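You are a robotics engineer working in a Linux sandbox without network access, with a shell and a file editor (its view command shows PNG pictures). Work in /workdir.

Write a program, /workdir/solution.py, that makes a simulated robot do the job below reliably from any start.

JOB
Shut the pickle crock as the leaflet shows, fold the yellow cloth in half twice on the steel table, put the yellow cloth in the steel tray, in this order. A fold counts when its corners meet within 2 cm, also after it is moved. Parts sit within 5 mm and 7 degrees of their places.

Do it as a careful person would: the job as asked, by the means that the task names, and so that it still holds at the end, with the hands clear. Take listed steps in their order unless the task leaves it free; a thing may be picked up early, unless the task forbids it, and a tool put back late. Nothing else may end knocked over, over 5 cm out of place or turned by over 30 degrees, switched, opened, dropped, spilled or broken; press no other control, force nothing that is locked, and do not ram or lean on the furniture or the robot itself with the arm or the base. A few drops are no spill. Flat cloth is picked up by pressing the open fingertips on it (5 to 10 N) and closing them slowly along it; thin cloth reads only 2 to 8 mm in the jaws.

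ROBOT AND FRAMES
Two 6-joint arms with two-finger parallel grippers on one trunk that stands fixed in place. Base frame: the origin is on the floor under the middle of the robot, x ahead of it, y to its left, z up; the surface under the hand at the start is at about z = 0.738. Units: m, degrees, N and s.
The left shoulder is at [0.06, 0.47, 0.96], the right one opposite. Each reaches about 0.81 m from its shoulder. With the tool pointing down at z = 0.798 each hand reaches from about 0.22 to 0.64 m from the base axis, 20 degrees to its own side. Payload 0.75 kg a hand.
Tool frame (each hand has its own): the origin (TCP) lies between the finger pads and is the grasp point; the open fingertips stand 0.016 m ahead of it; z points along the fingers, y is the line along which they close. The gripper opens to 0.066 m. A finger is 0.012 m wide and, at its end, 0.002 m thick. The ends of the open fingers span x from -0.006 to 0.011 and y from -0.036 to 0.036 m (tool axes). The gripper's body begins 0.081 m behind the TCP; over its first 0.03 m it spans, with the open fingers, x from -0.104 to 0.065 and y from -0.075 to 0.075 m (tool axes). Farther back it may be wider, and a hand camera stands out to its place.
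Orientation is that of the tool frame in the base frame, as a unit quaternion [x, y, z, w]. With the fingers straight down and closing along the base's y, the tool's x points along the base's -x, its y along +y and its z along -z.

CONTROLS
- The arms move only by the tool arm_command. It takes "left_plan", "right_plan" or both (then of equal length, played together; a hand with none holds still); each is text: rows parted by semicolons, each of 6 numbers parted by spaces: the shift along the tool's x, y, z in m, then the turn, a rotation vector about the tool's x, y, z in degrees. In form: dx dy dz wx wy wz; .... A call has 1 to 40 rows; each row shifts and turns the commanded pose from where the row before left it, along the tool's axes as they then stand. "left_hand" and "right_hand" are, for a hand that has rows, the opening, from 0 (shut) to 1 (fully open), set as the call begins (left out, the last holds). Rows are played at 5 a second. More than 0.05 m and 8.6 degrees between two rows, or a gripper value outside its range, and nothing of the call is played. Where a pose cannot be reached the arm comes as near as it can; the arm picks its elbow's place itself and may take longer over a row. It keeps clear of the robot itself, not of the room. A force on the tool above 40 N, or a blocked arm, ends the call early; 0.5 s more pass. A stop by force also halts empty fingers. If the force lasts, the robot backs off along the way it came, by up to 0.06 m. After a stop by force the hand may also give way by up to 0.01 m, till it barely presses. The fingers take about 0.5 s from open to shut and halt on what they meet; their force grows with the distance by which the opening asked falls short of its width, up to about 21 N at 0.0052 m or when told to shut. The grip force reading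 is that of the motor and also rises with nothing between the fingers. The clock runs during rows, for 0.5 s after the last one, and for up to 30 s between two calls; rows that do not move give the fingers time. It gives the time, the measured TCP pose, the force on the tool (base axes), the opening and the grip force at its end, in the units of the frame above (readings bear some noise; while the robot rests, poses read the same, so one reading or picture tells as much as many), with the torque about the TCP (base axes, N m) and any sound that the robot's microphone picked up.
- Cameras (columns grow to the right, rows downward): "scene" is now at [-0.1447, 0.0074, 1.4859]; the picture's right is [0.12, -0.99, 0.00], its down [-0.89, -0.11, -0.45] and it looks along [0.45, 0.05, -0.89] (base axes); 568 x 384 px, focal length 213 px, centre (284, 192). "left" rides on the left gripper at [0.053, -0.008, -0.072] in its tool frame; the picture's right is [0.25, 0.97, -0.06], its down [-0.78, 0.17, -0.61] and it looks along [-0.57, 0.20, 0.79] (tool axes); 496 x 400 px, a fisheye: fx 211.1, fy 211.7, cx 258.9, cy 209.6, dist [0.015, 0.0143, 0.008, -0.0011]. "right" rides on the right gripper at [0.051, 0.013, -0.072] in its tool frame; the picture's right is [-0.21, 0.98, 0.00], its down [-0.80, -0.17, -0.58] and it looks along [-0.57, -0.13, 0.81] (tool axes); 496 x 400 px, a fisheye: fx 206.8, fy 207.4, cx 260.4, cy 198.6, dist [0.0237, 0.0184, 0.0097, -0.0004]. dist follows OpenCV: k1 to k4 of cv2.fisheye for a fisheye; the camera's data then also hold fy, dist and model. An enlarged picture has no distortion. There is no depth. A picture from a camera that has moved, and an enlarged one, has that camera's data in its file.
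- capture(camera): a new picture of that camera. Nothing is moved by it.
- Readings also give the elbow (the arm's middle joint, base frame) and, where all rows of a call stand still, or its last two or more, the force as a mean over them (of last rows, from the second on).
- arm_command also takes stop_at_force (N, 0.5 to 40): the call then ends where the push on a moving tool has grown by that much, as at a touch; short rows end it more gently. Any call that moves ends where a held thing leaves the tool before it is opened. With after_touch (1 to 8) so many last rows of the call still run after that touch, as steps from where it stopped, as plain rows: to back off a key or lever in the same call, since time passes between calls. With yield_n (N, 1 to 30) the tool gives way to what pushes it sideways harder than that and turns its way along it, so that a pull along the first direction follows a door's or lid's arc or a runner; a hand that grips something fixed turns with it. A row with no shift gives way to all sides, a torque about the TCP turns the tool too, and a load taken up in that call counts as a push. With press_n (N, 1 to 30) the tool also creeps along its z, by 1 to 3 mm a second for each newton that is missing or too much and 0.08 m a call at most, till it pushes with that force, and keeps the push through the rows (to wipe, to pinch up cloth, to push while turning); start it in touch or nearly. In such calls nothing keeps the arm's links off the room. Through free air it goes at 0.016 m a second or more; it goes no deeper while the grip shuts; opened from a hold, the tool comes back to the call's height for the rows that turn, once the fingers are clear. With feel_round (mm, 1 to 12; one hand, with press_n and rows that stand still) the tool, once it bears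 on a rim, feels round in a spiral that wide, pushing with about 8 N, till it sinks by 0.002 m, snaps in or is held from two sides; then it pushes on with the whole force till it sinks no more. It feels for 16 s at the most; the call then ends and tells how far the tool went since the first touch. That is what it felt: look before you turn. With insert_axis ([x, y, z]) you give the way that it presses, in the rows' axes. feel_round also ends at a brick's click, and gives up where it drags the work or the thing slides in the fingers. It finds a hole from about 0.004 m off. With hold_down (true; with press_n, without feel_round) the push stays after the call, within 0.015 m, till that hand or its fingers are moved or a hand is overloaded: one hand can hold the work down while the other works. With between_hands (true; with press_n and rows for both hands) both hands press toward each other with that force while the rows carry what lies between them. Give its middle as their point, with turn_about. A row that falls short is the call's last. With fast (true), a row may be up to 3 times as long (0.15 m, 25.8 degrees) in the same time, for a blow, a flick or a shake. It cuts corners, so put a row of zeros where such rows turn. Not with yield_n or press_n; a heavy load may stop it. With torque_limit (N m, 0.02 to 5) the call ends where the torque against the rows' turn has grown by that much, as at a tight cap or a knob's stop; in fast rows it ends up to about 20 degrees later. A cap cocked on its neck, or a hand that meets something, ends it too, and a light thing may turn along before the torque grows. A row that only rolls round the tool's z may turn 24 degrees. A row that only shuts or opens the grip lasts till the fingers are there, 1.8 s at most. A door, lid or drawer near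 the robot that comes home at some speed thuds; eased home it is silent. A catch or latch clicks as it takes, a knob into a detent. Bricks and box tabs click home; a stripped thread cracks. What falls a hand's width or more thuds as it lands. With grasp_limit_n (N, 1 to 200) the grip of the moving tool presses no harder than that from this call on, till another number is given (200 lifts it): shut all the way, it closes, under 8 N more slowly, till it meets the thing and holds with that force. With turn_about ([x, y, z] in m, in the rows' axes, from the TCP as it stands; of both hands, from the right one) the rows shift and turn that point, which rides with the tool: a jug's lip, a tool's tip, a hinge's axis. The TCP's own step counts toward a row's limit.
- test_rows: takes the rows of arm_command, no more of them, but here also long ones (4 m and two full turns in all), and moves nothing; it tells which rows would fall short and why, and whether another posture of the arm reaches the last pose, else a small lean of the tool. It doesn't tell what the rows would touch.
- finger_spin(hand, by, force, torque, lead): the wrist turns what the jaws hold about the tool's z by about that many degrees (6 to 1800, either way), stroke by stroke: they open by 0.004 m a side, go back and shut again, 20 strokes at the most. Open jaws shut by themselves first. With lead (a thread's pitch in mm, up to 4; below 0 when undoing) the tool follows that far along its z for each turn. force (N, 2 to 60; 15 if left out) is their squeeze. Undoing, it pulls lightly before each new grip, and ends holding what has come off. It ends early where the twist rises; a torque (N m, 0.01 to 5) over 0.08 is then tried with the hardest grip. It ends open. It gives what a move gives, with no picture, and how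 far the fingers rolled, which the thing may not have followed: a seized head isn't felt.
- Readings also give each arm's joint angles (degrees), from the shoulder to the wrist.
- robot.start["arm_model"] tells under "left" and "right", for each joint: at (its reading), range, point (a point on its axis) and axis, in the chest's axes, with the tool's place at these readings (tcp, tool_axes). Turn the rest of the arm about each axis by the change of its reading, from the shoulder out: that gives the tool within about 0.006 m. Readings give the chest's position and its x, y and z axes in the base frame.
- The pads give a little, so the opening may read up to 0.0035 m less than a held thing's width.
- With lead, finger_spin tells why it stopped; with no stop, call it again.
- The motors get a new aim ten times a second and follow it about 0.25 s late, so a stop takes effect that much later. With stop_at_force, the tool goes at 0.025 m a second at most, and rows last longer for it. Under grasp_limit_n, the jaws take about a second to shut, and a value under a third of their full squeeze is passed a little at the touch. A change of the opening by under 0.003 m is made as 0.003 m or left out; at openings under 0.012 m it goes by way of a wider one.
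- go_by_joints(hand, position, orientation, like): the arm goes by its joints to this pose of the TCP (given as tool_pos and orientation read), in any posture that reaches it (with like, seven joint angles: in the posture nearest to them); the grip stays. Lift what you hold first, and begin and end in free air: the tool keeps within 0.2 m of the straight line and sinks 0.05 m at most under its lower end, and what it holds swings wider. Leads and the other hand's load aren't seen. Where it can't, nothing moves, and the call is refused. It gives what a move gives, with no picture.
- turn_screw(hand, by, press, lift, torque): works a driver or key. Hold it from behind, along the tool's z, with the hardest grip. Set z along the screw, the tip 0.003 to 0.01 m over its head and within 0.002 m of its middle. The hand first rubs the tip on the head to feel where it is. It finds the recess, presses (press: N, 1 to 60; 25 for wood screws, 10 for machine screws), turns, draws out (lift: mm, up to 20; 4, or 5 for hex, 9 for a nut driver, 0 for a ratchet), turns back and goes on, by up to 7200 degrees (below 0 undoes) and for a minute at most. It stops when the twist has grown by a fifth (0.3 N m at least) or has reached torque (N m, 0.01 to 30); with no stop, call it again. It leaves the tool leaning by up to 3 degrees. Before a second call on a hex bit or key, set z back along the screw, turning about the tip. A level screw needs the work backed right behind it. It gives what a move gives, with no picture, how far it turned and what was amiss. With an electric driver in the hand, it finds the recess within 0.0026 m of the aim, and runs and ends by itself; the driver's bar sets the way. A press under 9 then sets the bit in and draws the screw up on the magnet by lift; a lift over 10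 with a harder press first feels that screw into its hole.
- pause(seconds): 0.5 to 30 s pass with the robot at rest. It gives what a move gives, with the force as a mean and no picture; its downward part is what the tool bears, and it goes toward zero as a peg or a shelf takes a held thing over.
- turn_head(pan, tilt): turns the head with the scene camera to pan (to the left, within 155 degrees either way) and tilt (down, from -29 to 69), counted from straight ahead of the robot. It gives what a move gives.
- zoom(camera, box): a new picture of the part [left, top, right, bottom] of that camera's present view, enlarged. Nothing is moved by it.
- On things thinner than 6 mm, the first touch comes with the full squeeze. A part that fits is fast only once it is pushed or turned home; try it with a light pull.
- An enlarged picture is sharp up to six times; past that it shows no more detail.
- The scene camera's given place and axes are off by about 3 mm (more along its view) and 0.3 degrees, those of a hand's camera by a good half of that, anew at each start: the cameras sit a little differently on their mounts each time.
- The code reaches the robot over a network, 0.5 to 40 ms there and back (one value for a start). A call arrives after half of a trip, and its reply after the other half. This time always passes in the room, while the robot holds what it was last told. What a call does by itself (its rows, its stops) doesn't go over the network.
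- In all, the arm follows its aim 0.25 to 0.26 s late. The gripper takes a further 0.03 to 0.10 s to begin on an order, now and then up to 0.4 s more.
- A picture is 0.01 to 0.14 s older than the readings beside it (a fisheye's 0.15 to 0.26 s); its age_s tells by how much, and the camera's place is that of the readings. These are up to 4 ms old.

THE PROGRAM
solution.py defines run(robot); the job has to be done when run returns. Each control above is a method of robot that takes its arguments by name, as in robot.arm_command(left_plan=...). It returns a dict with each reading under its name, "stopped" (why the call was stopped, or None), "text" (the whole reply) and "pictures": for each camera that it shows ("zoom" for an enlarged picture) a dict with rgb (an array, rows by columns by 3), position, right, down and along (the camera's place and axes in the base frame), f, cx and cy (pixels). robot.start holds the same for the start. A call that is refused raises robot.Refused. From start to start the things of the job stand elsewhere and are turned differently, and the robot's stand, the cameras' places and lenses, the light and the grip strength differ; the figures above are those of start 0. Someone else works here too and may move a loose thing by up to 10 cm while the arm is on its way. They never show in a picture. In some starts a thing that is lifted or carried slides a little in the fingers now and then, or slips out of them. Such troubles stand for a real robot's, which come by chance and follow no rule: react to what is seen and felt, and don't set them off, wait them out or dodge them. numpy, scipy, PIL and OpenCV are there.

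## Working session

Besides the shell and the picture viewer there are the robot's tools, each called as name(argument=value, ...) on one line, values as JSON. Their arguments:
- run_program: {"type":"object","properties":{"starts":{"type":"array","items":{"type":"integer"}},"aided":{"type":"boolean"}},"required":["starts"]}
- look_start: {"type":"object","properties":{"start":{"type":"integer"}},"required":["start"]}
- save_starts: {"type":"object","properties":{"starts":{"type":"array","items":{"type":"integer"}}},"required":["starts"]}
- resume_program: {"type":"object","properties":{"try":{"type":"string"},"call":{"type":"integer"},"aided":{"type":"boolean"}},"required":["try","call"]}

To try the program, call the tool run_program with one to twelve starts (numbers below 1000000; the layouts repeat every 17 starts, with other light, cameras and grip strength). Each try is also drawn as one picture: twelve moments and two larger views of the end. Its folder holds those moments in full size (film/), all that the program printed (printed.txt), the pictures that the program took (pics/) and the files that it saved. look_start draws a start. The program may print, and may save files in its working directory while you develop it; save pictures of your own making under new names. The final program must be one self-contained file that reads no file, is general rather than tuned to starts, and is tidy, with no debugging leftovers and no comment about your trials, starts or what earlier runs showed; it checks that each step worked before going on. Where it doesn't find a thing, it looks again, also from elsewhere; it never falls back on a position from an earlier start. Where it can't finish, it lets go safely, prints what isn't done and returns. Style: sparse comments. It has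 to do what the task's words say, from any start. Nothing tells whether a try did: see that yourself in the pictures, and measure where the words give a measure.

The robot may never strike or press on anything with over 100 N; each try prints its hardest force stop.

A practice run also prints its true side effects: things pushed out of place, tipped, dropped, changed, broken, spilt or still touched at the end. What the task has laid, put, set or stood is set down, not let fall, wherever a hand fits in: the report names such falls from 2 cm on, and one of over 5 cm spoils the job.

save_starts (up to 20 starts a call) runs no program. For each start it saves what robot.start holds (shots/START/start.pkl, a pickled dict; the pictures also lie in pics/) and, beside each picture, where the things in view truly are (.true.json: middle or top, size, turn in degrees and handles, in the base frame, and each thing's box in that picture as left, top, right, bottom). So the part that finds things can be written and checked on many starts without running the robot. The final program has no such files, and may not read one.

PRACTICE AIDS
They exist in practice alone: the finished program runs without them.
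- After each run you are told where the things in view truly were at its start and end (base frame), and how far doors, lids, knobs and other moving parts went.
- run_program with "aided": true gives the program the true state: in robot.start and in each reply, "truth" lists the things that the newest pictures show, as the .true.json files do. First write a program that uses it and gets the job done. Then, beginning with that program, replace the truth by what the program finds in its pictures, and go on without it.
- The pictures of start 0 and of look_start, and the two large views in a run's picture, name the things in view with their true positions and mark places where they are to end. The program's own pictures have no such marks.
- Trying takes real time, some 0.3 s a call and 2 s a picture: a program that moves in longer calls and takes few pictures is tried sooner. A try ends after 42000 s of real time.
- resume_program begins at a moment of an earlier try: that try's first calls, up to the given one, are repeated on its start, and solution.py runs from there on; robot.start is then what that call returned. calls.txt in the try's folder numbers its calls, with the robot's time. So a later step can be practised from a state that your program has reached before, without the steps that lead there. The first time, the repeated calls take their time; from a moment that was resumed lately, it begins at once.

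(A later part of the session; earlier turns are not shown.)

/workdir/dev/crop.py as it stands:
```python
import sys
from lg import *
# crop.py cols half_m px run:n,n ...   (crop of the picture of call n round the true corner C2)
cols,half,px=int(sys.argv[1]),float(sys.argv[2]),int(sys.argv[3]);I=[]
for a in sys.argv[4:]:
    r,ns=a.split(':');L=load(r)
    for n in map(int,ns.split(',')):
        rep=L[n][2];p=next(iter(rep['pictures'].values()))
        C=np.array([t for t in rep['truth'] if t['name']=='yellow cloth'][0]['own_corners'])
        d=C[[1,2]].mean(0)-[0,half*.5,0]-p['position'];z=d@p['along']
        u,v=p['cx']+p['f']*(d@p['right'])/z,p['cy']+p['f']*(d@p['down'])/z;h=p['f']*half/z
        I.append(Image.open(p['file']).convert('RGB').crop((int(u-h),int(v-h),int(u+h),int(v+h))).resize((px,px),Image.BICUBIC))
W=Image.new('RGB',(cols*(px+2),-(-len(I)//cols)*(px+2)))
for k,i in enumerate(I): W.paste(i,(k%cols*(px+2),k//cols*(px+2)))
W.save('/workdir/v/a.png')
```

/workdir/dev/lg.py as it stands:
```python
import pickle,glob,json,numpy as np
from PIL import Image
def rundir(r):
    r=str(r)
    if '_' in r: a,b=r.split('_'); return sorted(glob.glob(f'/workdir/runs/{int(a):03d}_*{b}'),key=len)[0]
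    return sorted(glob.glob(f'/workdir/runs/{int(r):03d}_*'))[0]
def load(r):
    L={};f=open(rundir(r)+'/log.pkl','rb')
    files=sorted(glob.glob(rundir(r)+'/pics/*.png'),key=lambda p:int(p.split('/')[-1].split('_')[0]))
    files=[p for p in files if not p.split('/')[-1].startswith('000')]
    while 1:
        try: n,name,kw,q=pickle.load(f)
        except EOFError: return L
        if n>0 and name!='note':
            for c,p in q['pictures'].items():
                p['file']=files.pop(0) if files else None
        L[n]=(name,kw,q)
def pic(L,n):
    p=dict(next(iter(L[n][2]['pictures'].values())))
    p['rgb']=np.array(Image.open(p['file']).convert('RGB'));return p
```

run_program(starts=[3,4,5,8,14,0,7,6,11,16,13,10], aided=true)

```text
start 3: the program ran to its end; ended at 297 s after 215 calls; force stops 0; side effects: none; picture: runs/059_start3/film.png
truly, at the start (base frame, m): wooden disc middle [0.399, 0.475, 0.763], turned 176.0 degrees; stone ring middle [0.506, 0.306, 0.751], turned -91.0 degrees; stone ring middle [0.57, 0.29, 0.751], turned -165.0 degrees; crock lid middle [0.355, 0.323, 0.763], turned -85.0 degrees; yellow cloth middle [0.515, 0.042, 0.735], its own corners [[0.351, 0.224, 0.735], [0.387, -0.171, 0.739], [0.683, -0.141, 0.735], [0.644, 0.254, 0.736]], 100% lying open; steel table top [0.637, 0.058, 0.735], turned -85.0 degrees; cloth tray top [0.548, -0.275, 0.739], turned -81.0 degrees; crock work board middle [0.454, 0.379, 0.739], turned -85.0 degrees; pickle crock middle [0.553, 0.429, 0.792], turned -85.0 degrees; steel tray middle [0.548, -0.275, 0.746], turned -81.0 degrees
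truly, at the end (base frame, m): wooden disc middle [0.399, 0.475, 0.763], turned 176.0 degrees; stone ring middle [0.506, 0.306, 0.751], turned -91.0 degrees; stone ring middle [0.57, 0.29, 0.751], turned -165.0 degrees; crock lid middle [0.355, 0.323, 0.763], turned -85.0 degrees; yellow cloth middle [0.553, -0.279, 0.746], its own corners [[0.63, -0.194, 0.741], [0.62, -0.192, 0.748], [0.619, -0.196, 0.749], [0.632, -0.194, 0.739]], 22% lying open; steel table top [0.637, 0.058, 0.735], turned -85.0 degrees; cloth tray top [0.548, -0.275, 0.739], turned -81.0 degrees; pickle crock middle [0.553, 0.429, 0.792], turned -85.0 degrees; crock work board middle [0.454, 0.379, 0.739], turned -85.0 degrees

start 4: the program ran to its end; ended at 369 s after 257 calls; force stops 0; side effects: none; picture: runs/059_start4/film.png
truly, at the start (base frame, m): wooden disc middle [0.449, 0.383, 0.765], turned -85.0 degrees; stone ring middle [0.465, 0.249, 0.753], turned 122.0 degrees; stone ring middle [0.652, 0.248, 0.751], turned 105.0 degrees; crock lid middle [0.379, 0.274, 0.765], turned -85.0 degrees; yellow cloth middle [0.555, -0.011, 0.737], its own corners [[0.394, 0.175, 0.737], [0.422, -0.221, 0.741], [0.719, -0.196, 0.737], [0.687, 0.2, 0.737]], 100% lying open; steel table top [0.664, 0.012, 0.736], turned -85.0 degrees; cloth tray top [0.581, -0.352, 0.74], turned -100.0 degrees; crock work board middle [0.478, 0.33, 0.74], turned -85.0 degrees; pickle crock middle [0.576, 0.382, 0.794], turned -85.0 degrees
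truly, at the end (base frame, m): wooden disc middle [0.449, 0.383, 0.765], turned -85.0 degrees; stone ring middle [0.465, 0.249, 0.753], turned 122.0 degrees; stone ring middle [0.652, 0.248, 0.751], turned 105.0 degrees; crock lid middle [0.379, 0.274, 0.765], turned -85.0 degrees; yellow cloth middle [0.56, -0.327, 0.746], its own corners [[0.666, -0.271, 0.743], [0.658, -0.271, 0.747], [0.643, -0.269, 0.747], [0.668, -0.272, 0.741]], 24% lying open; steel table top [0.664, 0.012, 0.736], turned -85.0 degrees; cloth tray top [0.581, -0.352, 0.74], turned -100.0 degrees; pickle crock middle [0.576, 0.382, 0.794], turned -85.0 degrees; crock work board middle [0.478, 0.33, 0.74], turned -85.0 degrees; steel tray middle [0.581, -0.352, 0.747], turned -100.0 degrees
Trying again: the lower layer is not in the fingers

start 5: the program ran to its end; ended at 304 s after 214 calls; force stops 0; side effects: none; picture: runs/059_start5/film.png
truly, at the start (base frame, m): wooden disc middle [0.353, 0.369, 0.775], turned -75.0 degrees; stone ring middle [0.469, 0.216, 0.763], turned -86.0 degrees; stone ring middle [0.568, 0.213, 0.763], turned -21.0 degrees; crock lid middle [0.326, 0.231, 0.775], turned -86.0 degrees; yellow cloth middle [0.465, -0.062, 0.747], its own corners [[0.312, 0.13, 0.747], [0.324, -0.267, 0.751], [0.622, -0.254, 0.747], [0.606, 0.143, 0.748]], 100% lying open; steel table top [0.605, -0.038, 0.746], turned -86.0 degrees; cloth tray top [0.458, -0.4, 0.75], turned -92.0 degrees; crock work board middle [0.426, 0.285, 0.75], turned -86.0 degrees; pickle crock middle [0.526, 0.334, 0.804], turned -86.0 degrees; pickle crock leaflet middle [0.733, -0.114, 0.879], turned -83.0 degrees
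truly, at the end (base frame, m): wooden disc middle [0.353, 0.369, 0.775], turned -75.0 degrees; stone ring middle [0.469, 0.216, 0.763], turned -86.0 degrees; stone ring middle [0.568, 0.213, 0.763], turned -21.0 degrees; crock lid middle [0.326, 0.231, 0.775], turned -86.0 degrees; yellow cloth middle [0.471, -0.399, 0.758], its own corners [[0.557, -0.32, 0.753], [0.555, -0.32, 0.761], [0.545, -0.333, 0.763], [0.559, -0.319, 0.751]], 23% lying open; steel table top [0.605, -0.038, 0.746], turned -86.0 degrees; cloth tray top [0.458, -0.4, 0.75], turned -92.0 degrees; steel tray middle [0.458, -0.4, 0.757], turned -92.0 degrees; pickle crock middle [0.526, 0.334, 0.804], turned -86.0 degrees; crock work board middle [0.426, 0.285, 0.75], turned -86.0 degrees

start 8: the program ran to its end; ended at 288 s after 208 calls; force stops 0; side effects: none; picture: runs/059_start8/film.png
truly, at the start (base frame, m): wooden disc middle [0.459, 0.389, 0.765], turned -90.0 degrees; stone ring middle [0.471, 0.257, 0.752], turned 86.0 degrees; stone ring middle [0.642, 0.259, 0.752], turned 176.0 degrees; crock lid middle [0.379, 0.287, 0.764], turned -90.0 degrees; yellow cloth middle [0.495, -0.011, 0.737], its own corners [[0.352, 0.189, 0.737], [0.342, -0.207, 0.74], [0.64, -0.211, 0.737], [0.647, 0.186, 0.737]], 100% lying open; steel table top [0.638, -0.001, 0.736], turned -90.0 degrees; cloth tray top [0.502, -0.33, 0.74], turned -88.0 degrees; steel tray middle [0.502, -0.33, 0.747], turned -88.0 degrees; crock work board middle [0.483, 0.334, 0.74], turned -90.0 degrees; pickle crock middle [0.586, 0.376, 0.793], turned -90.0 degrees
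truly, at the end (base frame, m): wooden disc middle [0.459, 0.389, 0.765], turned -90.0 degrees; stone ring middle [0.471, 0.257, 0.752], turned 86.0 degrees; stone ring middle [0.642, 0.259, 0.752], turned 176.0 degrees; crock lid middle [0.379, 0.287, 0.764], turned -90.0 degrees; yellow cloth middle [0.497, -0.322, 0.745], its own corners [[0.58, -0.241, 0.743], [0.574, -0.238, 0.751], [0.569, -0.242, 0.753], [0.582, -0.241, 0.741]], 25% lying open; steel table top [0.638, -0.001, 0.736], turned -90.0 degrees; cloth tray top [0.502, -0.33, 0.74], turned -88.0 degrees; crock work board middle [0.483, 0.334, 0.74], turned -90.0 degrees; pickle crock middle [0.586, 0.376, 0.793], turned -90.0 degrees; steel tray middle [0.502, -0.33, 0.747], turned -88.0 degrees

start 14: the program ran to its end; ended at 306 s after 218 calls; force stops 0; side effects: none; picture: runs/059_start14/film.png
truly, at the start (base frame, m): wooden disc middle [0.376, 0.424, 0.762], turned -57.0 degrees; stone ring middle [0.636, 0.227, 0.742], turned 176.0 degrees; stone ring middle [0.467, 0.24, 0.75], turned 176.0 degrees; crock lid middle [0.315, 0.282, 0.762], turned -93.0 degrees; yellow cloth middle [0.383, -0.01, 0.734], its own corners [[0.251, 0.197, 0.734], [0.22, -0.198, 0.738], [0.517, -0.218, 0.734], [0.545, 0.178, 0.735]], 100% lying open; steel table top [0.558, -0.02, 0.734], turned -93.0 degrees; cloth tray top [0.372, -0.345, 0.737], turned -84.0 degrees; pickle crock middle [0.527, 0.359, 0.791], turned -93.0 degrees; crock work board middle [0.422, 0.323, 0.737], turned -93.0 degrees; steel tray middle [0.372, -0.345, 0.744], turned -84.0 degrees; pickle crock leaflet middle [0.743, -0.065, 0.866], turned -84.0 degrees
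truly, at the end (base frame, m): wooden disc middle [0.376, 0.424, 0.762], turned -57.0 degrees; stone ring middle [0.636, 0.227, 0.742], turned 176.0 degrees; stone ring middle [0.467, 0.24, 0.75], turned 176.0 degrees; crock lid middle [0.315, 0.282, 0.762], turned -93.0 degrees; yellow cloth middle [0.378, -0.342, 0.744], its own corners [[0.469, -0.266, 0.74], [0.468, -0.268, 0.742], [0.456, -0.278, 0.748], [0.468, -0.266, 0.738]], 22% lying open; steel table top [0.558, -0.02, 0.734], turned -93.0 degrees; cloth tray top [0.372, -0.345, 0.737], turned -84.0 degrees; steel tray middle [0.372, -0.345, 0.744], turned -84.0 degrees; pickle crock middle [0.527, 0.359, 0.791], turned -93.0 degrees; crock work board middle [0.422, 0.323, 0.737], turned -93.0 degrees

start 0: the program ran to its end; ended at 276 s after 200 calls; force stops 0; side effects: none; picture: runs/059_start0/film.png
truly, at the start (base frame, m): wooden disc middle [0.398, 0.345, 0.767], turned -89.0 degrees; stone ring middle [0.528, 0.217, 0.755], turned -78.0 degrees; stone ring middle [0.599, 0.233, 0.752], turned -84.0 degrees; crock lid middle [0.32, 0.242, 0.767], turned -89.0 degrees; yellow cloth middle [0.428, -0.04, 0.739], its own corners [[0.29, 0.163, 0.739], [0.27, -0.233, 0.743], [0.568, -0.244, 0.739], [0.584, 0.153, 0.739]], 100% lying open; steel table top [0.585, -0.041, 0.738], turned -89.0 degrees; cloth tray top [0.464, -0.397, 0.742], turned -103.0 degrees; crock work board middle [0.423, 0.291, 0.742], turned -89.0 degrees; pickle crock middle [0.525, 0.335, 0.796], turned -89.0 degrees
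truly, at the end (base frame, m): wooden disc middle [0.398, 0.345, 0.767], turned -89.0 degrees; stone ring middle [0.528, 0.217, 0.755], turned -78.0 degrees; stone ring middle [0.599, 0.233, 0.752], turned -84.0 degrees; crock lid middle [0.32, 0.242, 0.767], turned -89.0 degrees; yellow cloth middle [0.447, -0.388, 0.75], its own corners [[0.546, -0.328, 0.745], [0.55, -0.333, 0.749], [0.541, -0.33, 0.753], [0.548, -0.329, 0.743]], 24% lying open; steel table top [0.585, -0.041, 0.738], turned -89.0 degrees; cloth tray top [0.464, -0.397, 0.742], turned -103.0 degrees; steel tray middle [0.464, -0.397, 0.749], turned -103.0 degrees; pickle crock middle [0.525, 0.335, 0.796], turned -89.0 degrees; crock work board middle [0.423, 0.291, 0.742], turned -89.0 degrees

start 7: the program ran to its end; ended at 318 s after 219 calls; force stops 0; side effects: none; picture: runs/059_start7/film.png
truly, at the start (base frame, m): wooden disc middle [0.34, 0.374, 0.763], turned -16.0 degrees; stone ring middle [0.484, 0.213, 0.751], turned -84.0 degrees; stone ring middle [0.572, 0.192, 0.751], turned -179.0 degrees; crock lid middle [0.357, 0.229, 0.763], turned -85.0 degrees; yellow cloth middle [0.496, -0.047, 0.736], its own corners [[0.332, 0.136, 0.736], [0.366, -0.259, 0.739], [0.663, -0.231, 0.736], [0.626, 0.165, 0.736]], 100% lying open; steel table top [0.641, -0.035, 0.735], turned -85.0 degrees; cloth tray top [0.502, -0.391, 0.739], turned -77.0 degrees; crock work board middle [0.456, 0.285, 0.739], turned -85.0 degrees; pickle crock middle [0.555, 0.336, 0.792], turned -85.0 degrees
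truly, at the end (base frame, m): wooden disc middle [0.34, 0.374, 0.763], turned -16.0 degrees; stone ring middle [0.484, 0.213, 0.751], turned -84.0 degrees; stone ring middle [0.572, 0.192, 0.751], turned -179.0 degrees; crock lid middle [0.357, 0.229, 0.763], turned -85.0 degrees; yellow cloth middle [0.508, -0.39, 0.745], its own corners [[0.571, -0.293, 0.742], [0.566, -0.289, 0.752], [0.543, -0.303, 0.746], [0.558, -0.284, 0.74]], 23% lying open; steel table top [0.641, -0.035, 0.735], turned -85.0 degrees; cloth tray top [0.502, -0.391, 0.739], turned -77.0 degrees; steel tray middle [0.502, -0.391, 0.746], turned -77.0 degrees; pickle crock middle [0.555, 0.336, 0.792], turned -85.0 degrees; crock work board middle [0.456, 0.285, 0.739], turned -85.0 degrees

start 6: the program ran to its end; ended at 291 s after 203 calls; force stops 0; side effects: none; picture: runs/059_start6/film.png
truly, at the start (base frame, m): wooden disc middle [0.354, 0.387, 0.771], turned -78.0 degrees; stone ring middle [0.524, 0.215, 0.76], turned -93.0 degrees; stone ring middle [0.597, 0.224, 0.76], turned -164.0 degrees; crock lid middle [0.369, 0.231, 0.772], turned -84.0 degrees; yellow cloth middle [0.543, -0.055, 0.744], its own corners [[0.38, 0.129, 0.744], [0.412, -0.267, 0.748], [0.709, -0.239, 0.744], [0.676, 0.15, 0.744]], 100% lying open; steel table top [0.655, -0.031, 0.743], turned -84.0 degrees; cloth tray top [0.577, -0.367, 0.747], turned -89.0 degrees; crock work board middle [0.468, 0.287, 0.747], turned -84.0 degrees; pickle crock middle [0.566, 0.339, 0.801], turned -84.0 degrees
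truly, at the end (base frame, m): wooden disc middle [0.354, 0.387, 0.771], turned -78.0 degrees; stone ring middle [0.524, 0.215, 0.76], turned -93.0 degrees; stone ring middle [0.597, 0.224, 0.76], turned -164.0 degrees; crock lid middle [0.369, 0.231, 0.772], turned -84.0 degrees; yellow cloth middle [0.583, -0.354, 0.753], its own corners [[0.657, -0.278, 0.749], [0.659, -0.272, 0.754], [0.649, -0.271, 0.753], [0.654, -0.27, 0.748]], 22% lying open; steel table top [0.655, -0.031, 0.743], turned -84.0 degrees; cloth tray top [0.577, -0.367, 0.747], turned -89.0 degrees; pickle crock middle [0.566, 0.339, 0.801], turned -84.0 degrees; steel tray middle [0.577, -0.367, 0.754], turned -89.0 degrees; crock work board middle [0.468, 0.287, 0.747], turned -84.0 degrees

start 11: the program ran to its end; ended at 304 s after 211 calls; force stops 0; side effects: none; picture: runs/059_start11/film.png
truly, at the start (base frame, m): wooden disc middle [0.419, 0.402, 0.776], turned -52.0 degrees; stone ring middle [0.464, 0.201, 0.764], turned -52.0 degrees; stone ring middle [0.698, 0.21, 0.756], turned 47.0 degrees; crock lid middle [0.37, 0.258, 0.776], turned -94.0 degrees; yellow cloth middle [0.448, -0.043, 0.749], its own corners [[0.315, 0.163, 0.749], [0.285, -0.232, 0.752], [0.582, -0.251, 0.749], [0.609, 0.146, 0.749]], 100% lying open; steel table top [0.607, -0.048, 0.748], turned -94.0 degrees; cloth tray top [0.466, -0.378, 0.752], turned -105.0 degrees; steel tray middle [0.466, -0.378, 0.759], turned -105.0 degrees; crock work board middle [0.477, 0.297, 0.752], turned -94.0 degrees
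truly, at the end (base frame, m): wooden disc middle [0.419, 0.402, 0.776], turned -52.0 degrees; stone ring middle [0.464, 0.201, 0.764], turned -52.0 degrees; stone ring middle [0.698, 0.21, 0.756], turned 47.0 degrees; crock lid middle [0.37, 0.258, 0.776], turned -94.0 degrees; yellow cloth middle [0.456, -0.377, 0.758], its own corners [[0.565, -0.334, 0.754], [0.56, -0.328, 0.757], [0.548, -0.328, 0.768], [0.559, -0.315, 0.753]], 26% lying open; steel table top [0.607, -0.048, 0.748], turned -94.0 degrees; cloth tray top [0.466, -0.378, 0.752], turned -105.0 degrees; steel tray middle [0.466, -0.378, 0.759], turned -105.0 degrees; crock work board middle [0.477, 0.297, 0.752], turned -94.0 degrees; pickle crock middle [0.583, 0.332, 0.805], turned -94.0 degrees

start 16: the program ran to its end; ended at 308 s after 214 calls; force stops 0; side effects: none; picture: runs/059_start16/film.png
truly, at the start (base frame, m): wooden disc middle [0.464, 0.429, 0.771], turned -78.0 degrees; stone ring middle [0.56, 0.26, 0.759], turned -91.0 degrees; stone ring middle [0.733, 0.344, 0.751], turned -164.0 degrees; crock lid middle [0.418, 0.288, 0.771], turned -91.0 degrees; yellow cloth middle [0.513, -0.01, 0.743], its own corners [[0.376, 0.194, 0.743], [0.355, -0.202, 0.747], [0.653, -0.215, 0.743], [0.67, 0.183, 0.744]], 100% lying open; steel table top [0.671, -0.006, 0.743], turned -91.0 degrees; cloth tray top [0.503, -0.324, 0.747], turned -89.0 degrees; crock work board middle [0.523, 0.333, 0.747], turned -91.0 degrees; pickle crock middle [0.627, 0.373, 0.8], turned -91.0 degrees; steel tray middle [0.503, -0.324, 0.754], turned -89.0 degrees
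truly, at the end (base frame, m): wooden disc middle [0.464, 0.429, 0.771], turned -78.0 degrees; stone ring middle [0.56, 0.26, 0.759], turned -91.0 degrees; stone ring middle [0.733, 0.344, 0.751], turned -164.0 degrees; crock lid middle [0.418, 0.288, 0.771], turned -91.0 degrees; yellow cloth middle [0.482, -0.33, 0.754], its own corners [[0.546, -0.239, 0.749], [0.563, -0.238, 0.757], [0.564, -0.253, 0.763], [0.547, -0.236, 0.747]], 25% lying open; steel table top [0.671, -0.006, 0.743], turned -91.0 degrees; cloth tray top [0.503, -0.324, 0.747], turned -89.0 degrees; steel tray middle [0.503, -0.324, 0.754], turned -89.0 degrees; crock work board middle [0.523, 0.333, 0.747], turned -91.0 degrees; pickle crock middle [0.627, 0.373, 0.8], turned -91.0 degrees

start 13: the program ran to its end; ended at 281 s after 200 calls; force stops 0; side effects: none; picture: runs/059_start13/film.png
truly, at the start (base frame, m): wooden disc middle [0.327, 0.364, 0.776], turned 174.0 degrees; stone ring middle [0.47, 0.175, 0.764], turned 171.0 degrees; stone ring middle [0.6, 0.15, 0.756], turned -88.0 degrees; crock lid middle [0.292, 0.224, 0.776], turned -88.0 degrees; yellow cloth middle [0.404, -0.069, 0.748], its own corners [[0.25, 0.122, 0.748], [0.263, -0.275, 0.752], [0.561, -0.261, 0.748], [0.544, 0.136, 0.748]], 100% lying open; steel table top [0.562, -0.053, 0.747], turned -88.0 degrees; cloth tray top [0.453, -0.405, 0.751], turned -96.0 degrees; crock work board middle [0.394, 0.275, 0.751], turned -88.0 degrees; pickle crock middle [0.495, 0.321, 0.805], turned -88.0 degrees
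truly, at the end (base frame, m): wooden disc middle [0.327, 0.364, 0.776], turned 174.0 degrees; stone ring middle [0.47, 0.175, 0.764], turned 171.0 degrees; stone ring middle [0.6, 0.15, 0.756], turned -88.0 degrees; crock lid middle [0.292, 0.224, 0.776], turned -88.0 degrees; yellow cloth middle [0.448, -0.412, 0.757], its own corners [[0.546, -0.348, 0.754], [0.546, -0.348, 0.758], [0.543, -0.363, 0.762], [0.546, -0.349, 0.752]], 23% lying open; steel table top [0.562, -0.053, 0.747], turned -88.0 degrees; cloth tray top [0.453, -0.405, 0.751], turned -96.0 degrees; steel tray middle [0.453, -0.405, 0.758], turned -96.0 degrees; pickle crock middle [0.495, 0.321, 0.805], turned -88.0 degrees; crock work board middle [0.394, 0.275, 0.751], turned -88.0 degrees

start 10: the program ran to its end; ended at 321 s after 222 calls; force stops 0; side effects: none; picture: runs/059_start10/film.png
truly, at the start (base frame, m): wooden disc middle [0.352, 0.491, 0.768], turned -148.0 degrees; stone ring middle [0.457, 0.341, 0.756], turned -83.0 degrees; stone ring middle [0.591, 0.335, 0.755], turned -127.0 degrees; crock lid middle [0.313, 0.35, 0.768], turned -83.0 degrees; yellow cloth middle [0.447, 0.067, 0.74], its own corners [[0.281, 0.248, 0.74], [0.319, -0.146, 0.744], [0.615, -0.114, 0.74], [0.574, 0.281, 0.741]], 100% lying open; steel table top [0.603, 0.094, 0.74], turned -83.0 degrees; cloth tray top [0.457, -0.294, 0.743], turned -89.0 degrees; pickle crock middle [0.508, 0.462, 0.797], turned -83.0 degrees; crock work board middle [0.411, 0.408, 0.743], turned -83.0 degrees; steel tray middle [0.457, -0.294, 0.75], turned -89.0 degrees
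truly, at the end (base frame, m): wooden disc middle [0.352, 0.491, 0.768], turned -148.0 degrees; stone ring middle [0.457, 0.341, 0.756], turned -83.0 degrees; stone ring middle [0.591, 0.335, 0.755], turned -127.0 degrees; crock lid middle [0.313, 0.35, 0.768], turned -83.0 degrees; yellow cloth middle [0.445, -0.267, 0.751], its own corners [[0.535, -0.192, 0.752], [0.531, -0.195, 0.759], [0.517, -0.205, 0.767], [0.526, -0.192, 0.765]], 25% lying open; steel table top [0.603, 0.094, 0.74], turned -83.0 degrees; cloth tray top [0.457, -0.294, 0.743], turned -89.0 degrees; pickle crock middle [0.508, 0.462, 0.797], turned -83.0 degrees; crock work board middle [0.411, 0.408, 0.743], turned -83.0 degrees; steel tray middle [0.457, -0.294, 0.75], turned -89.0 degrees
```

```bash
cd /workdir/dev; ./d3 59 3 5 7 11 13 4 8 14 0 6 16 10
```

```text
== 3 strip [2 -2 0] [-394 13 0] [-393 16 6] c [-1 5] trim [-4 1] [2 0] gap 7 8 pinch [8.4 6.6] [23 9] lifted [-7 13 -9] [-4 16 -2] c [1 3] 
  121 over [-45 -15 16] [202 199 195] 1 [-1 5] [-50 -47] swept [-127 -91 5] [-15 4 16] 
  168 FOLD2 [1 -2] [-67 -102] [-12 7] [2 7 5 0] 0.26 max 122 122 trim [0 -1] gap 6 pinch [7.3] [6] out -13 0.74 TRAY [2 0] [-11 -2] [-10 2] [6 13 14 4] 0.22 max 13 17 TRAY at [5 -4 7] moved 0
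== 5 strip [2 -4 1] [-332 0 1] [-333 5 8] c [-1 5] trim [-3 1] [-2 0] gap 4 6 pinch [4.9 10.3] [25 18] lifted [-4 14 -3] [-12 14 4] c [3 2] 
  119 over [-47 -17 19] [198 199 200] -3 [0 -3] [-48 -52] swept [-19 -3 19] [-6 3 16] 
  166 FOLD2 [2 -1] [-12 -3] [-4 4] [3 10 14 1] 0.26 max 14 19 trim [0 0] gap 6 pinch [8.] [5] out -16 0.68 TRAY [2 1] [-12 -13] [-2 0] [7 15 17 5] 0.23 max 20 23 TRAY at [13 1 8] moved 0
== 7 strip [-2 7 1] [-354 7 1] [-349 11 5] c [-1 5] trim [-1 6] [-1 0] gap 9 5 pinch [2.4 4.8] [20 18] lifted [3 13 1] [4 10 14] c [8 2] 
  121 over [-41 -9 18] [205 203 202] -4 [-7 0] [-50 -49] swept [-31 5 7] [-16 7 22] 
  169 FOLD2 [-5 5] [-25 3] [-3 7] [2 13 7 1] 0.26 max 25 26 trim [0 2] gap 7 pinch [4.8] [5] out -4 0.95 TRAY [-13 9] [-28 -10] [-5 4] [7 17 11 5] 0.23 max 30 30 TRAY at [6 1 6] moved 0
== 11 strip [-6 18 1] [-400 36 1] [-392 42 7] c [-1 5] trim [-4 2] [-5 0] gap 5 7 pinch [4.8 6.2] [16 19] lifted [2 13 -1] [3 2 17] c [12 -2] 
  115 over [-55 1 17] [192 194 195] 1 [7 -5] [-49 -50] swept [-26 13 24] [-8 13 14] 
  162 FOLD2 [-8 17] [-11 15] [-4 15] [3 6 15 1] 0.27 max 19 22 trim [0 -1] gap 6 pinch [7.] [9] out -19 0.77 TRAY [-6 19] [-17 6] [-5 6] [6 9 20 5] 0.26 max 20 23 TRAY at [-10 1 6] moved 0
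== 13 strip [2 -4 1] [-394 0 1] [-394 2 7] c [-1 2] trim [0 3] [1 0] gap 3 6 pinch [6.1 4.8] [21 18] lifted [-4 18 -5] [-5 22 4] c [4 3] 
  115 over [-44 -17 18] [203 201 198] 0 [-3 -1] [-50 -50] swept [-19 1 23] [-5 5 16] 
  156 FOLD2 [1 -1] [-9 2] [-3 6] [3 8 9 1] 0.26 max 10 13 trim [0 1] gap 8 pinch [4.7] [4] out -16 0.95 TRAY [0 -1] [-3 -15] [0 0] [7 11 15 5] 0.23 max 15 17 TRAY at [-5 -7 6] moved 0
== 4 strip [2 -5 1] [-393 22 1] [-392 26 6] c [0 3] trim [-6 0] [5 0] gap 9 6 pinch [10.6 6.2] [22 9] lifted [-46 0 -43] [-7 20 12] 
  107 SETBACK the lower layer is not in the fingers strip [2 -5 1] [-393 16 1] [-393 23 8] c [2 8] trim [-4 -1] [7 0] gap 5 3 pinch [11.2 11.1] [22 6] lifted [1 9 8] [-12 22 3] c [5 5] 
  154 over [-43 -20 16] [200 199 199] -2 [0 -2] [-49 -47] swept [-29 -1 7] [-11 7 10] 
  198 FOLD2 [2 -4] [-25 5] [-10 7] [2 2 4 1] 0.26 max 28 29 trim [0 0] gap 7 pinch [4.9] [4] out -10 0.63 TRAY [2 -1] [-23 2] [-8 0] [7 11 11 5] 0.24 max 25 26 TRAY at [-21 25 6] moved 0
== 8 strip [2 -3 1] [-351 7 1] [-352 10 7] c [1 3] trim [-6 4] [0 0] gap 6 6 pinch [3.9 9.9] [23 15] lifted [-12 15 -6] [-10 17 2] c [7 3] 
  117 over [-41 -15 19] [198 200 200] 0 [1 -2] [-47 -48] swept [-16 6 18] [-6 6 15] 
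  159 FOLD2 [1 -4] [-12 4] [-4 6] [2 10 12 1] 0.26 max 15 19 trim [0 0] gap 6 pinch [7.8] [13] out -11 0.98 TRAY [2 0] [-11 -1] [-6 3] [7 15 17 5] 0.25 max 13 18 TRAY at [-5 8 5] moved 0
== 14 strip [0 -2 1] [-373 -14 1] [-372 -10 5] c [0 2] trim [-7 7] [1 0] gap 6 7 pinch [3. 7.] [16 17] lifted [-3 16 0] [0 15 32] c [9 2] 
  122 over [-45 -21 18] [195 195 195] 0 [0 -4] [-50 -50] swept [-61 -9 20] [1 -7 5] 
  169 FOLD2 [-1 -2] [-8 -8] [0 -4] [3 5 10 1] 0.26 max 11 13 trim [0 0] gap 7 pinch [10.5] [9] out -25 0.94 TRAY [-1 0] [-13 -12] [-1 -2] [7 9 15 5] 0.22 max 18 20 TRAY at [6 3 7] moved 0
== 0 strip [5 -9 1] [-391 14 1] [-393 17 8] c [0 4] trim [-3 1] [2 0] gap 6 8 pinch [5.9 11.6] [15 23] lifted [0 13 13] [-1 8 19] c [4 2] 
  109 over [-46 -16 18] [184 186 187] -2 [6 -1] [-48 -49] swept [-22 1 8] [1 1 17] 
  154 FOLD2 [4 -8] [-2 6] [9 4] [3 6 9 1] 0.26 max 15 17 trim [0 1] gap 9 pinch [4.1] [10] out -17 0.69 TRAY [2 -1] [-5 -2] [4 -5] [7 11 15 5] 0.24 max 9 12 TRAY at [-17 9 8] moved 0
== 6 strip [-5 -8 1] [-356 -4 1] [-357 -4 5] c [-1 0] trim [1 4] [0 0] gap 7 6 pinch [3.7 9.9] [16 14] lifted [-6 15 -3] [-4 17 8] c [5 5] 
  112 over [-47 -14 16] [191 195 197] -9 [1 -7] [-49 -50] swept [-24 5 18] [-7 3 16] 
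  156 FOLD2 [0 -5] [-15 7] [-3 2] [3 8 6 1] 0.25 max 19 20 trim [0 3] gap 7 pinch [3.7] [11] out -10 0.52 TRAY [-3 8] [-8 7] [2 6] [6 11 10 5] 0.22 max 11 11 TRAY at [6 13 6] moved 0
== 16 strip [4 -4 0] [-394 7 0] [-394 10 7] c [-1 5] trim [0 2] [-4 0] gap 4 8 pinch [2.9 3.9] [19 12] lifted [-2 11 -3] [-2 16 1] c [0 4] 
  122 over [-43 -18 20] [185 183 182] -1 [-1 0] [-49 -47] swept [-1 -11 28] [9 2 17] 
  164 FOLD2 [5 -3] [13 -8] [17 2] [1 9 16 0] 0.26 max 17 21 trim [0 0] gap 8 pinch [6.2] [8] out -1 0.95 TRAY [1 3] [18 -14] [17 1] [6 14 20 4] 0.25 max 24 29 TRAY at [-21 -6 7] moved 0
== 10 strip [-3 10 1] [-400 34 1] [-393 42 8] c [0 9] trim [-2 6] [-6 0] gap 8 4 pinch [2.7 5.1] [15 21] lifted [-1 9 -1] [-1 11 15] c [4 0] 
  126 over [-50 -17 18] [193 193 193] 2 [5 -2] [-48 -50] swept [-44 -10 16] [-7 0 16] 
  176 FOLD2 [-9 8] [-18 -6] [-3 1] [4 11 21 1] 0.27 max 19 26 trim [0 1] gap 5 pinch [7.5] [11] out -16 0.49 TRAY [-9 0] [-18 -13] [-4 -3] [13 20 28 26] 0.25 max 22 27 TRAY at [-12 27 8] moved 0
```

```bash
cd /workdir/dev; python crop.py 6 0.055 240 059_start7:121,169 059_start4:154,198 059_start10:126,176 059_start5:119,166 059_start14:122,169 059_start16:122,164  059_start3:121,168 059_start11:115,162 059_start13:115,156
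```

```text
(no output)
```

View /workdir/v/a.png

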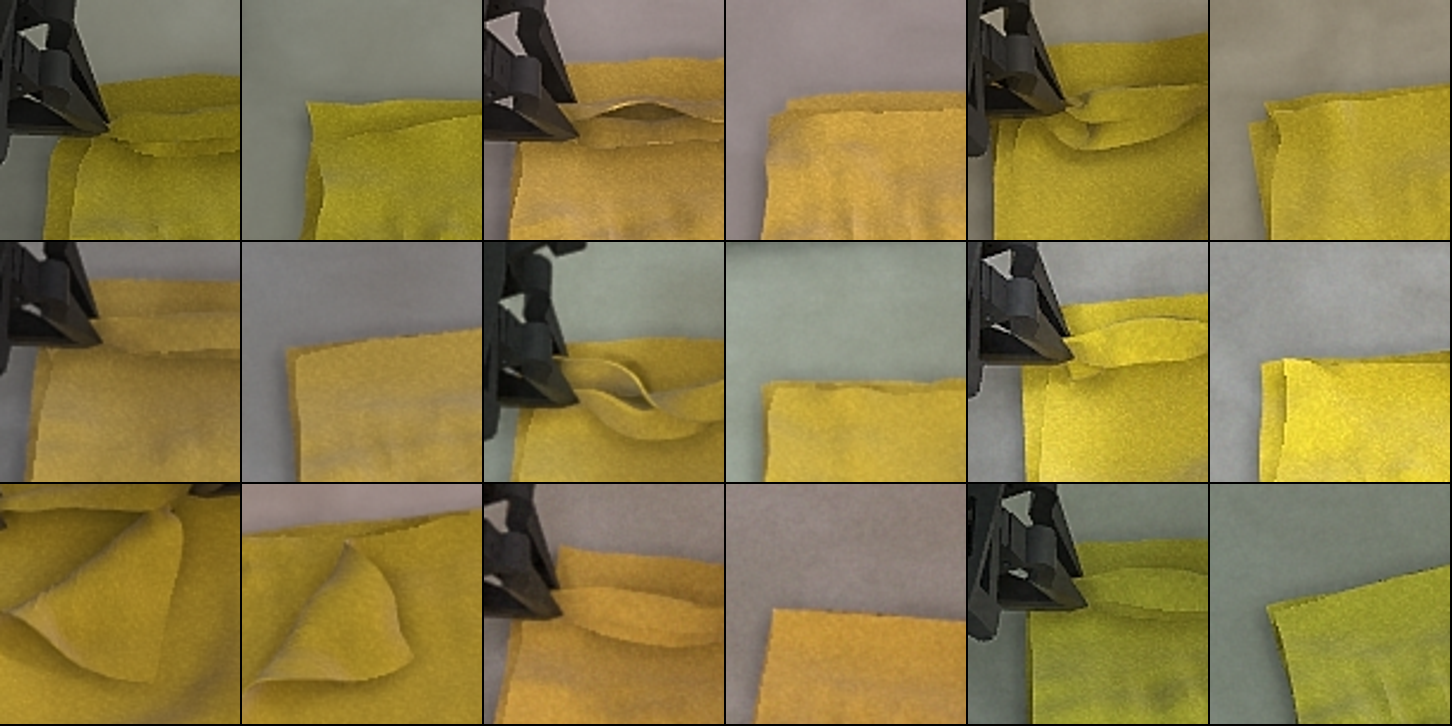

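```bash
cd /workdir/dev; cp m_cloth.py old/m_cloth_059.py; python - <<'E'
from lg import *
L=load('059_start3');m=L[0][2]['arm_model']['left'];print(m['range'],m['at'])
for n in (100,110,119): print(n,L[n][0],L[n][2].get('left_joint angles'),L[n][2].get('left_tool_pos'))
E
cat kin.py | head -40; for s in 3 4 7 14; do grep "state" ../runs/059_start$s/dbg.txt | sed -n 3p; done; grep -v _IDS= ids.py
```

```text
[[-175.0, 175.0], [-104.0, 70.0], [0.0, 0.0], [2.0, 178.0], [-175.0, 175.0], [-105.0, 126.0], [-175.0, 175.0]] [17.25, -13.59, 0.0, 107.82, 0.06, 87.01, 17.19]
100 zoom None None
110 arm_command [45.2, 29.9, 0.0, 114.4, 43.6, 14.3, 88.9] [0.36, 0.1198, 0.7684]
119 zoom None None
import numpy as np
from scipy.spatial.transform import Rotation as Rot
UPPER,FORE,HAND=0.30588,0.3,0.19975
SH={'left':np.array([.06,.47,.96]),'right':np.array([.06,-.47,.96])}
def ik(h,p,R):
    w=p-HAND*R.apply([0,0,1])-SH[h]
    az=np.arctan2(w[1],w[0]);d=min(np.linalg.norm(w),UPPER+FORE-1e-6);lean=np.arctan2(np.hypot(w[0],w[1]),w[2])
    a=np.arccos((UPPER**2+d*d-FORE**2)/(2*UPPER*d));b=np.arccos((FORE**2+d*d-UPPER**2)/(2*FORE*d))
    W=Rot.from_euler('ZY',[az,lean+b]).inv()*R
    return np.array([az,lean-a,a+b,*W.as_euler('ZYZ')])
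def fk(h,q):
    A=Rot.from_euler('ZY',q[:2]);B=Rot.from_euler('ZY',[q[0],q[1]+q[2]]);R=B*Rot.from_euler('ZYZ',q[3:])
    return SH[h]+A.apply([0,0,UPPER])+B.apply([0,0,FORE])+R.apply([0,0,HAND]),R
80 state [718 127   1] [ 2 -2  0] [-394   13    0] [-393   16    6] 1
78 state [738 124   2] [ 2 -5  1] [-393   22    1] [-392   26    6] 1
81 state [672 119   2] [-2  7  1] [-354    7    1] [-349   11    5] 1
83 state [621  68   3] [ 0 -2  1] [-373  -14    1] [-372  -10    5] 1

def _sid(robot):
    p=robot.start["pictures"]; return _IDS.get((p["scene"]["f"],p["left"]["f"]),0)
```

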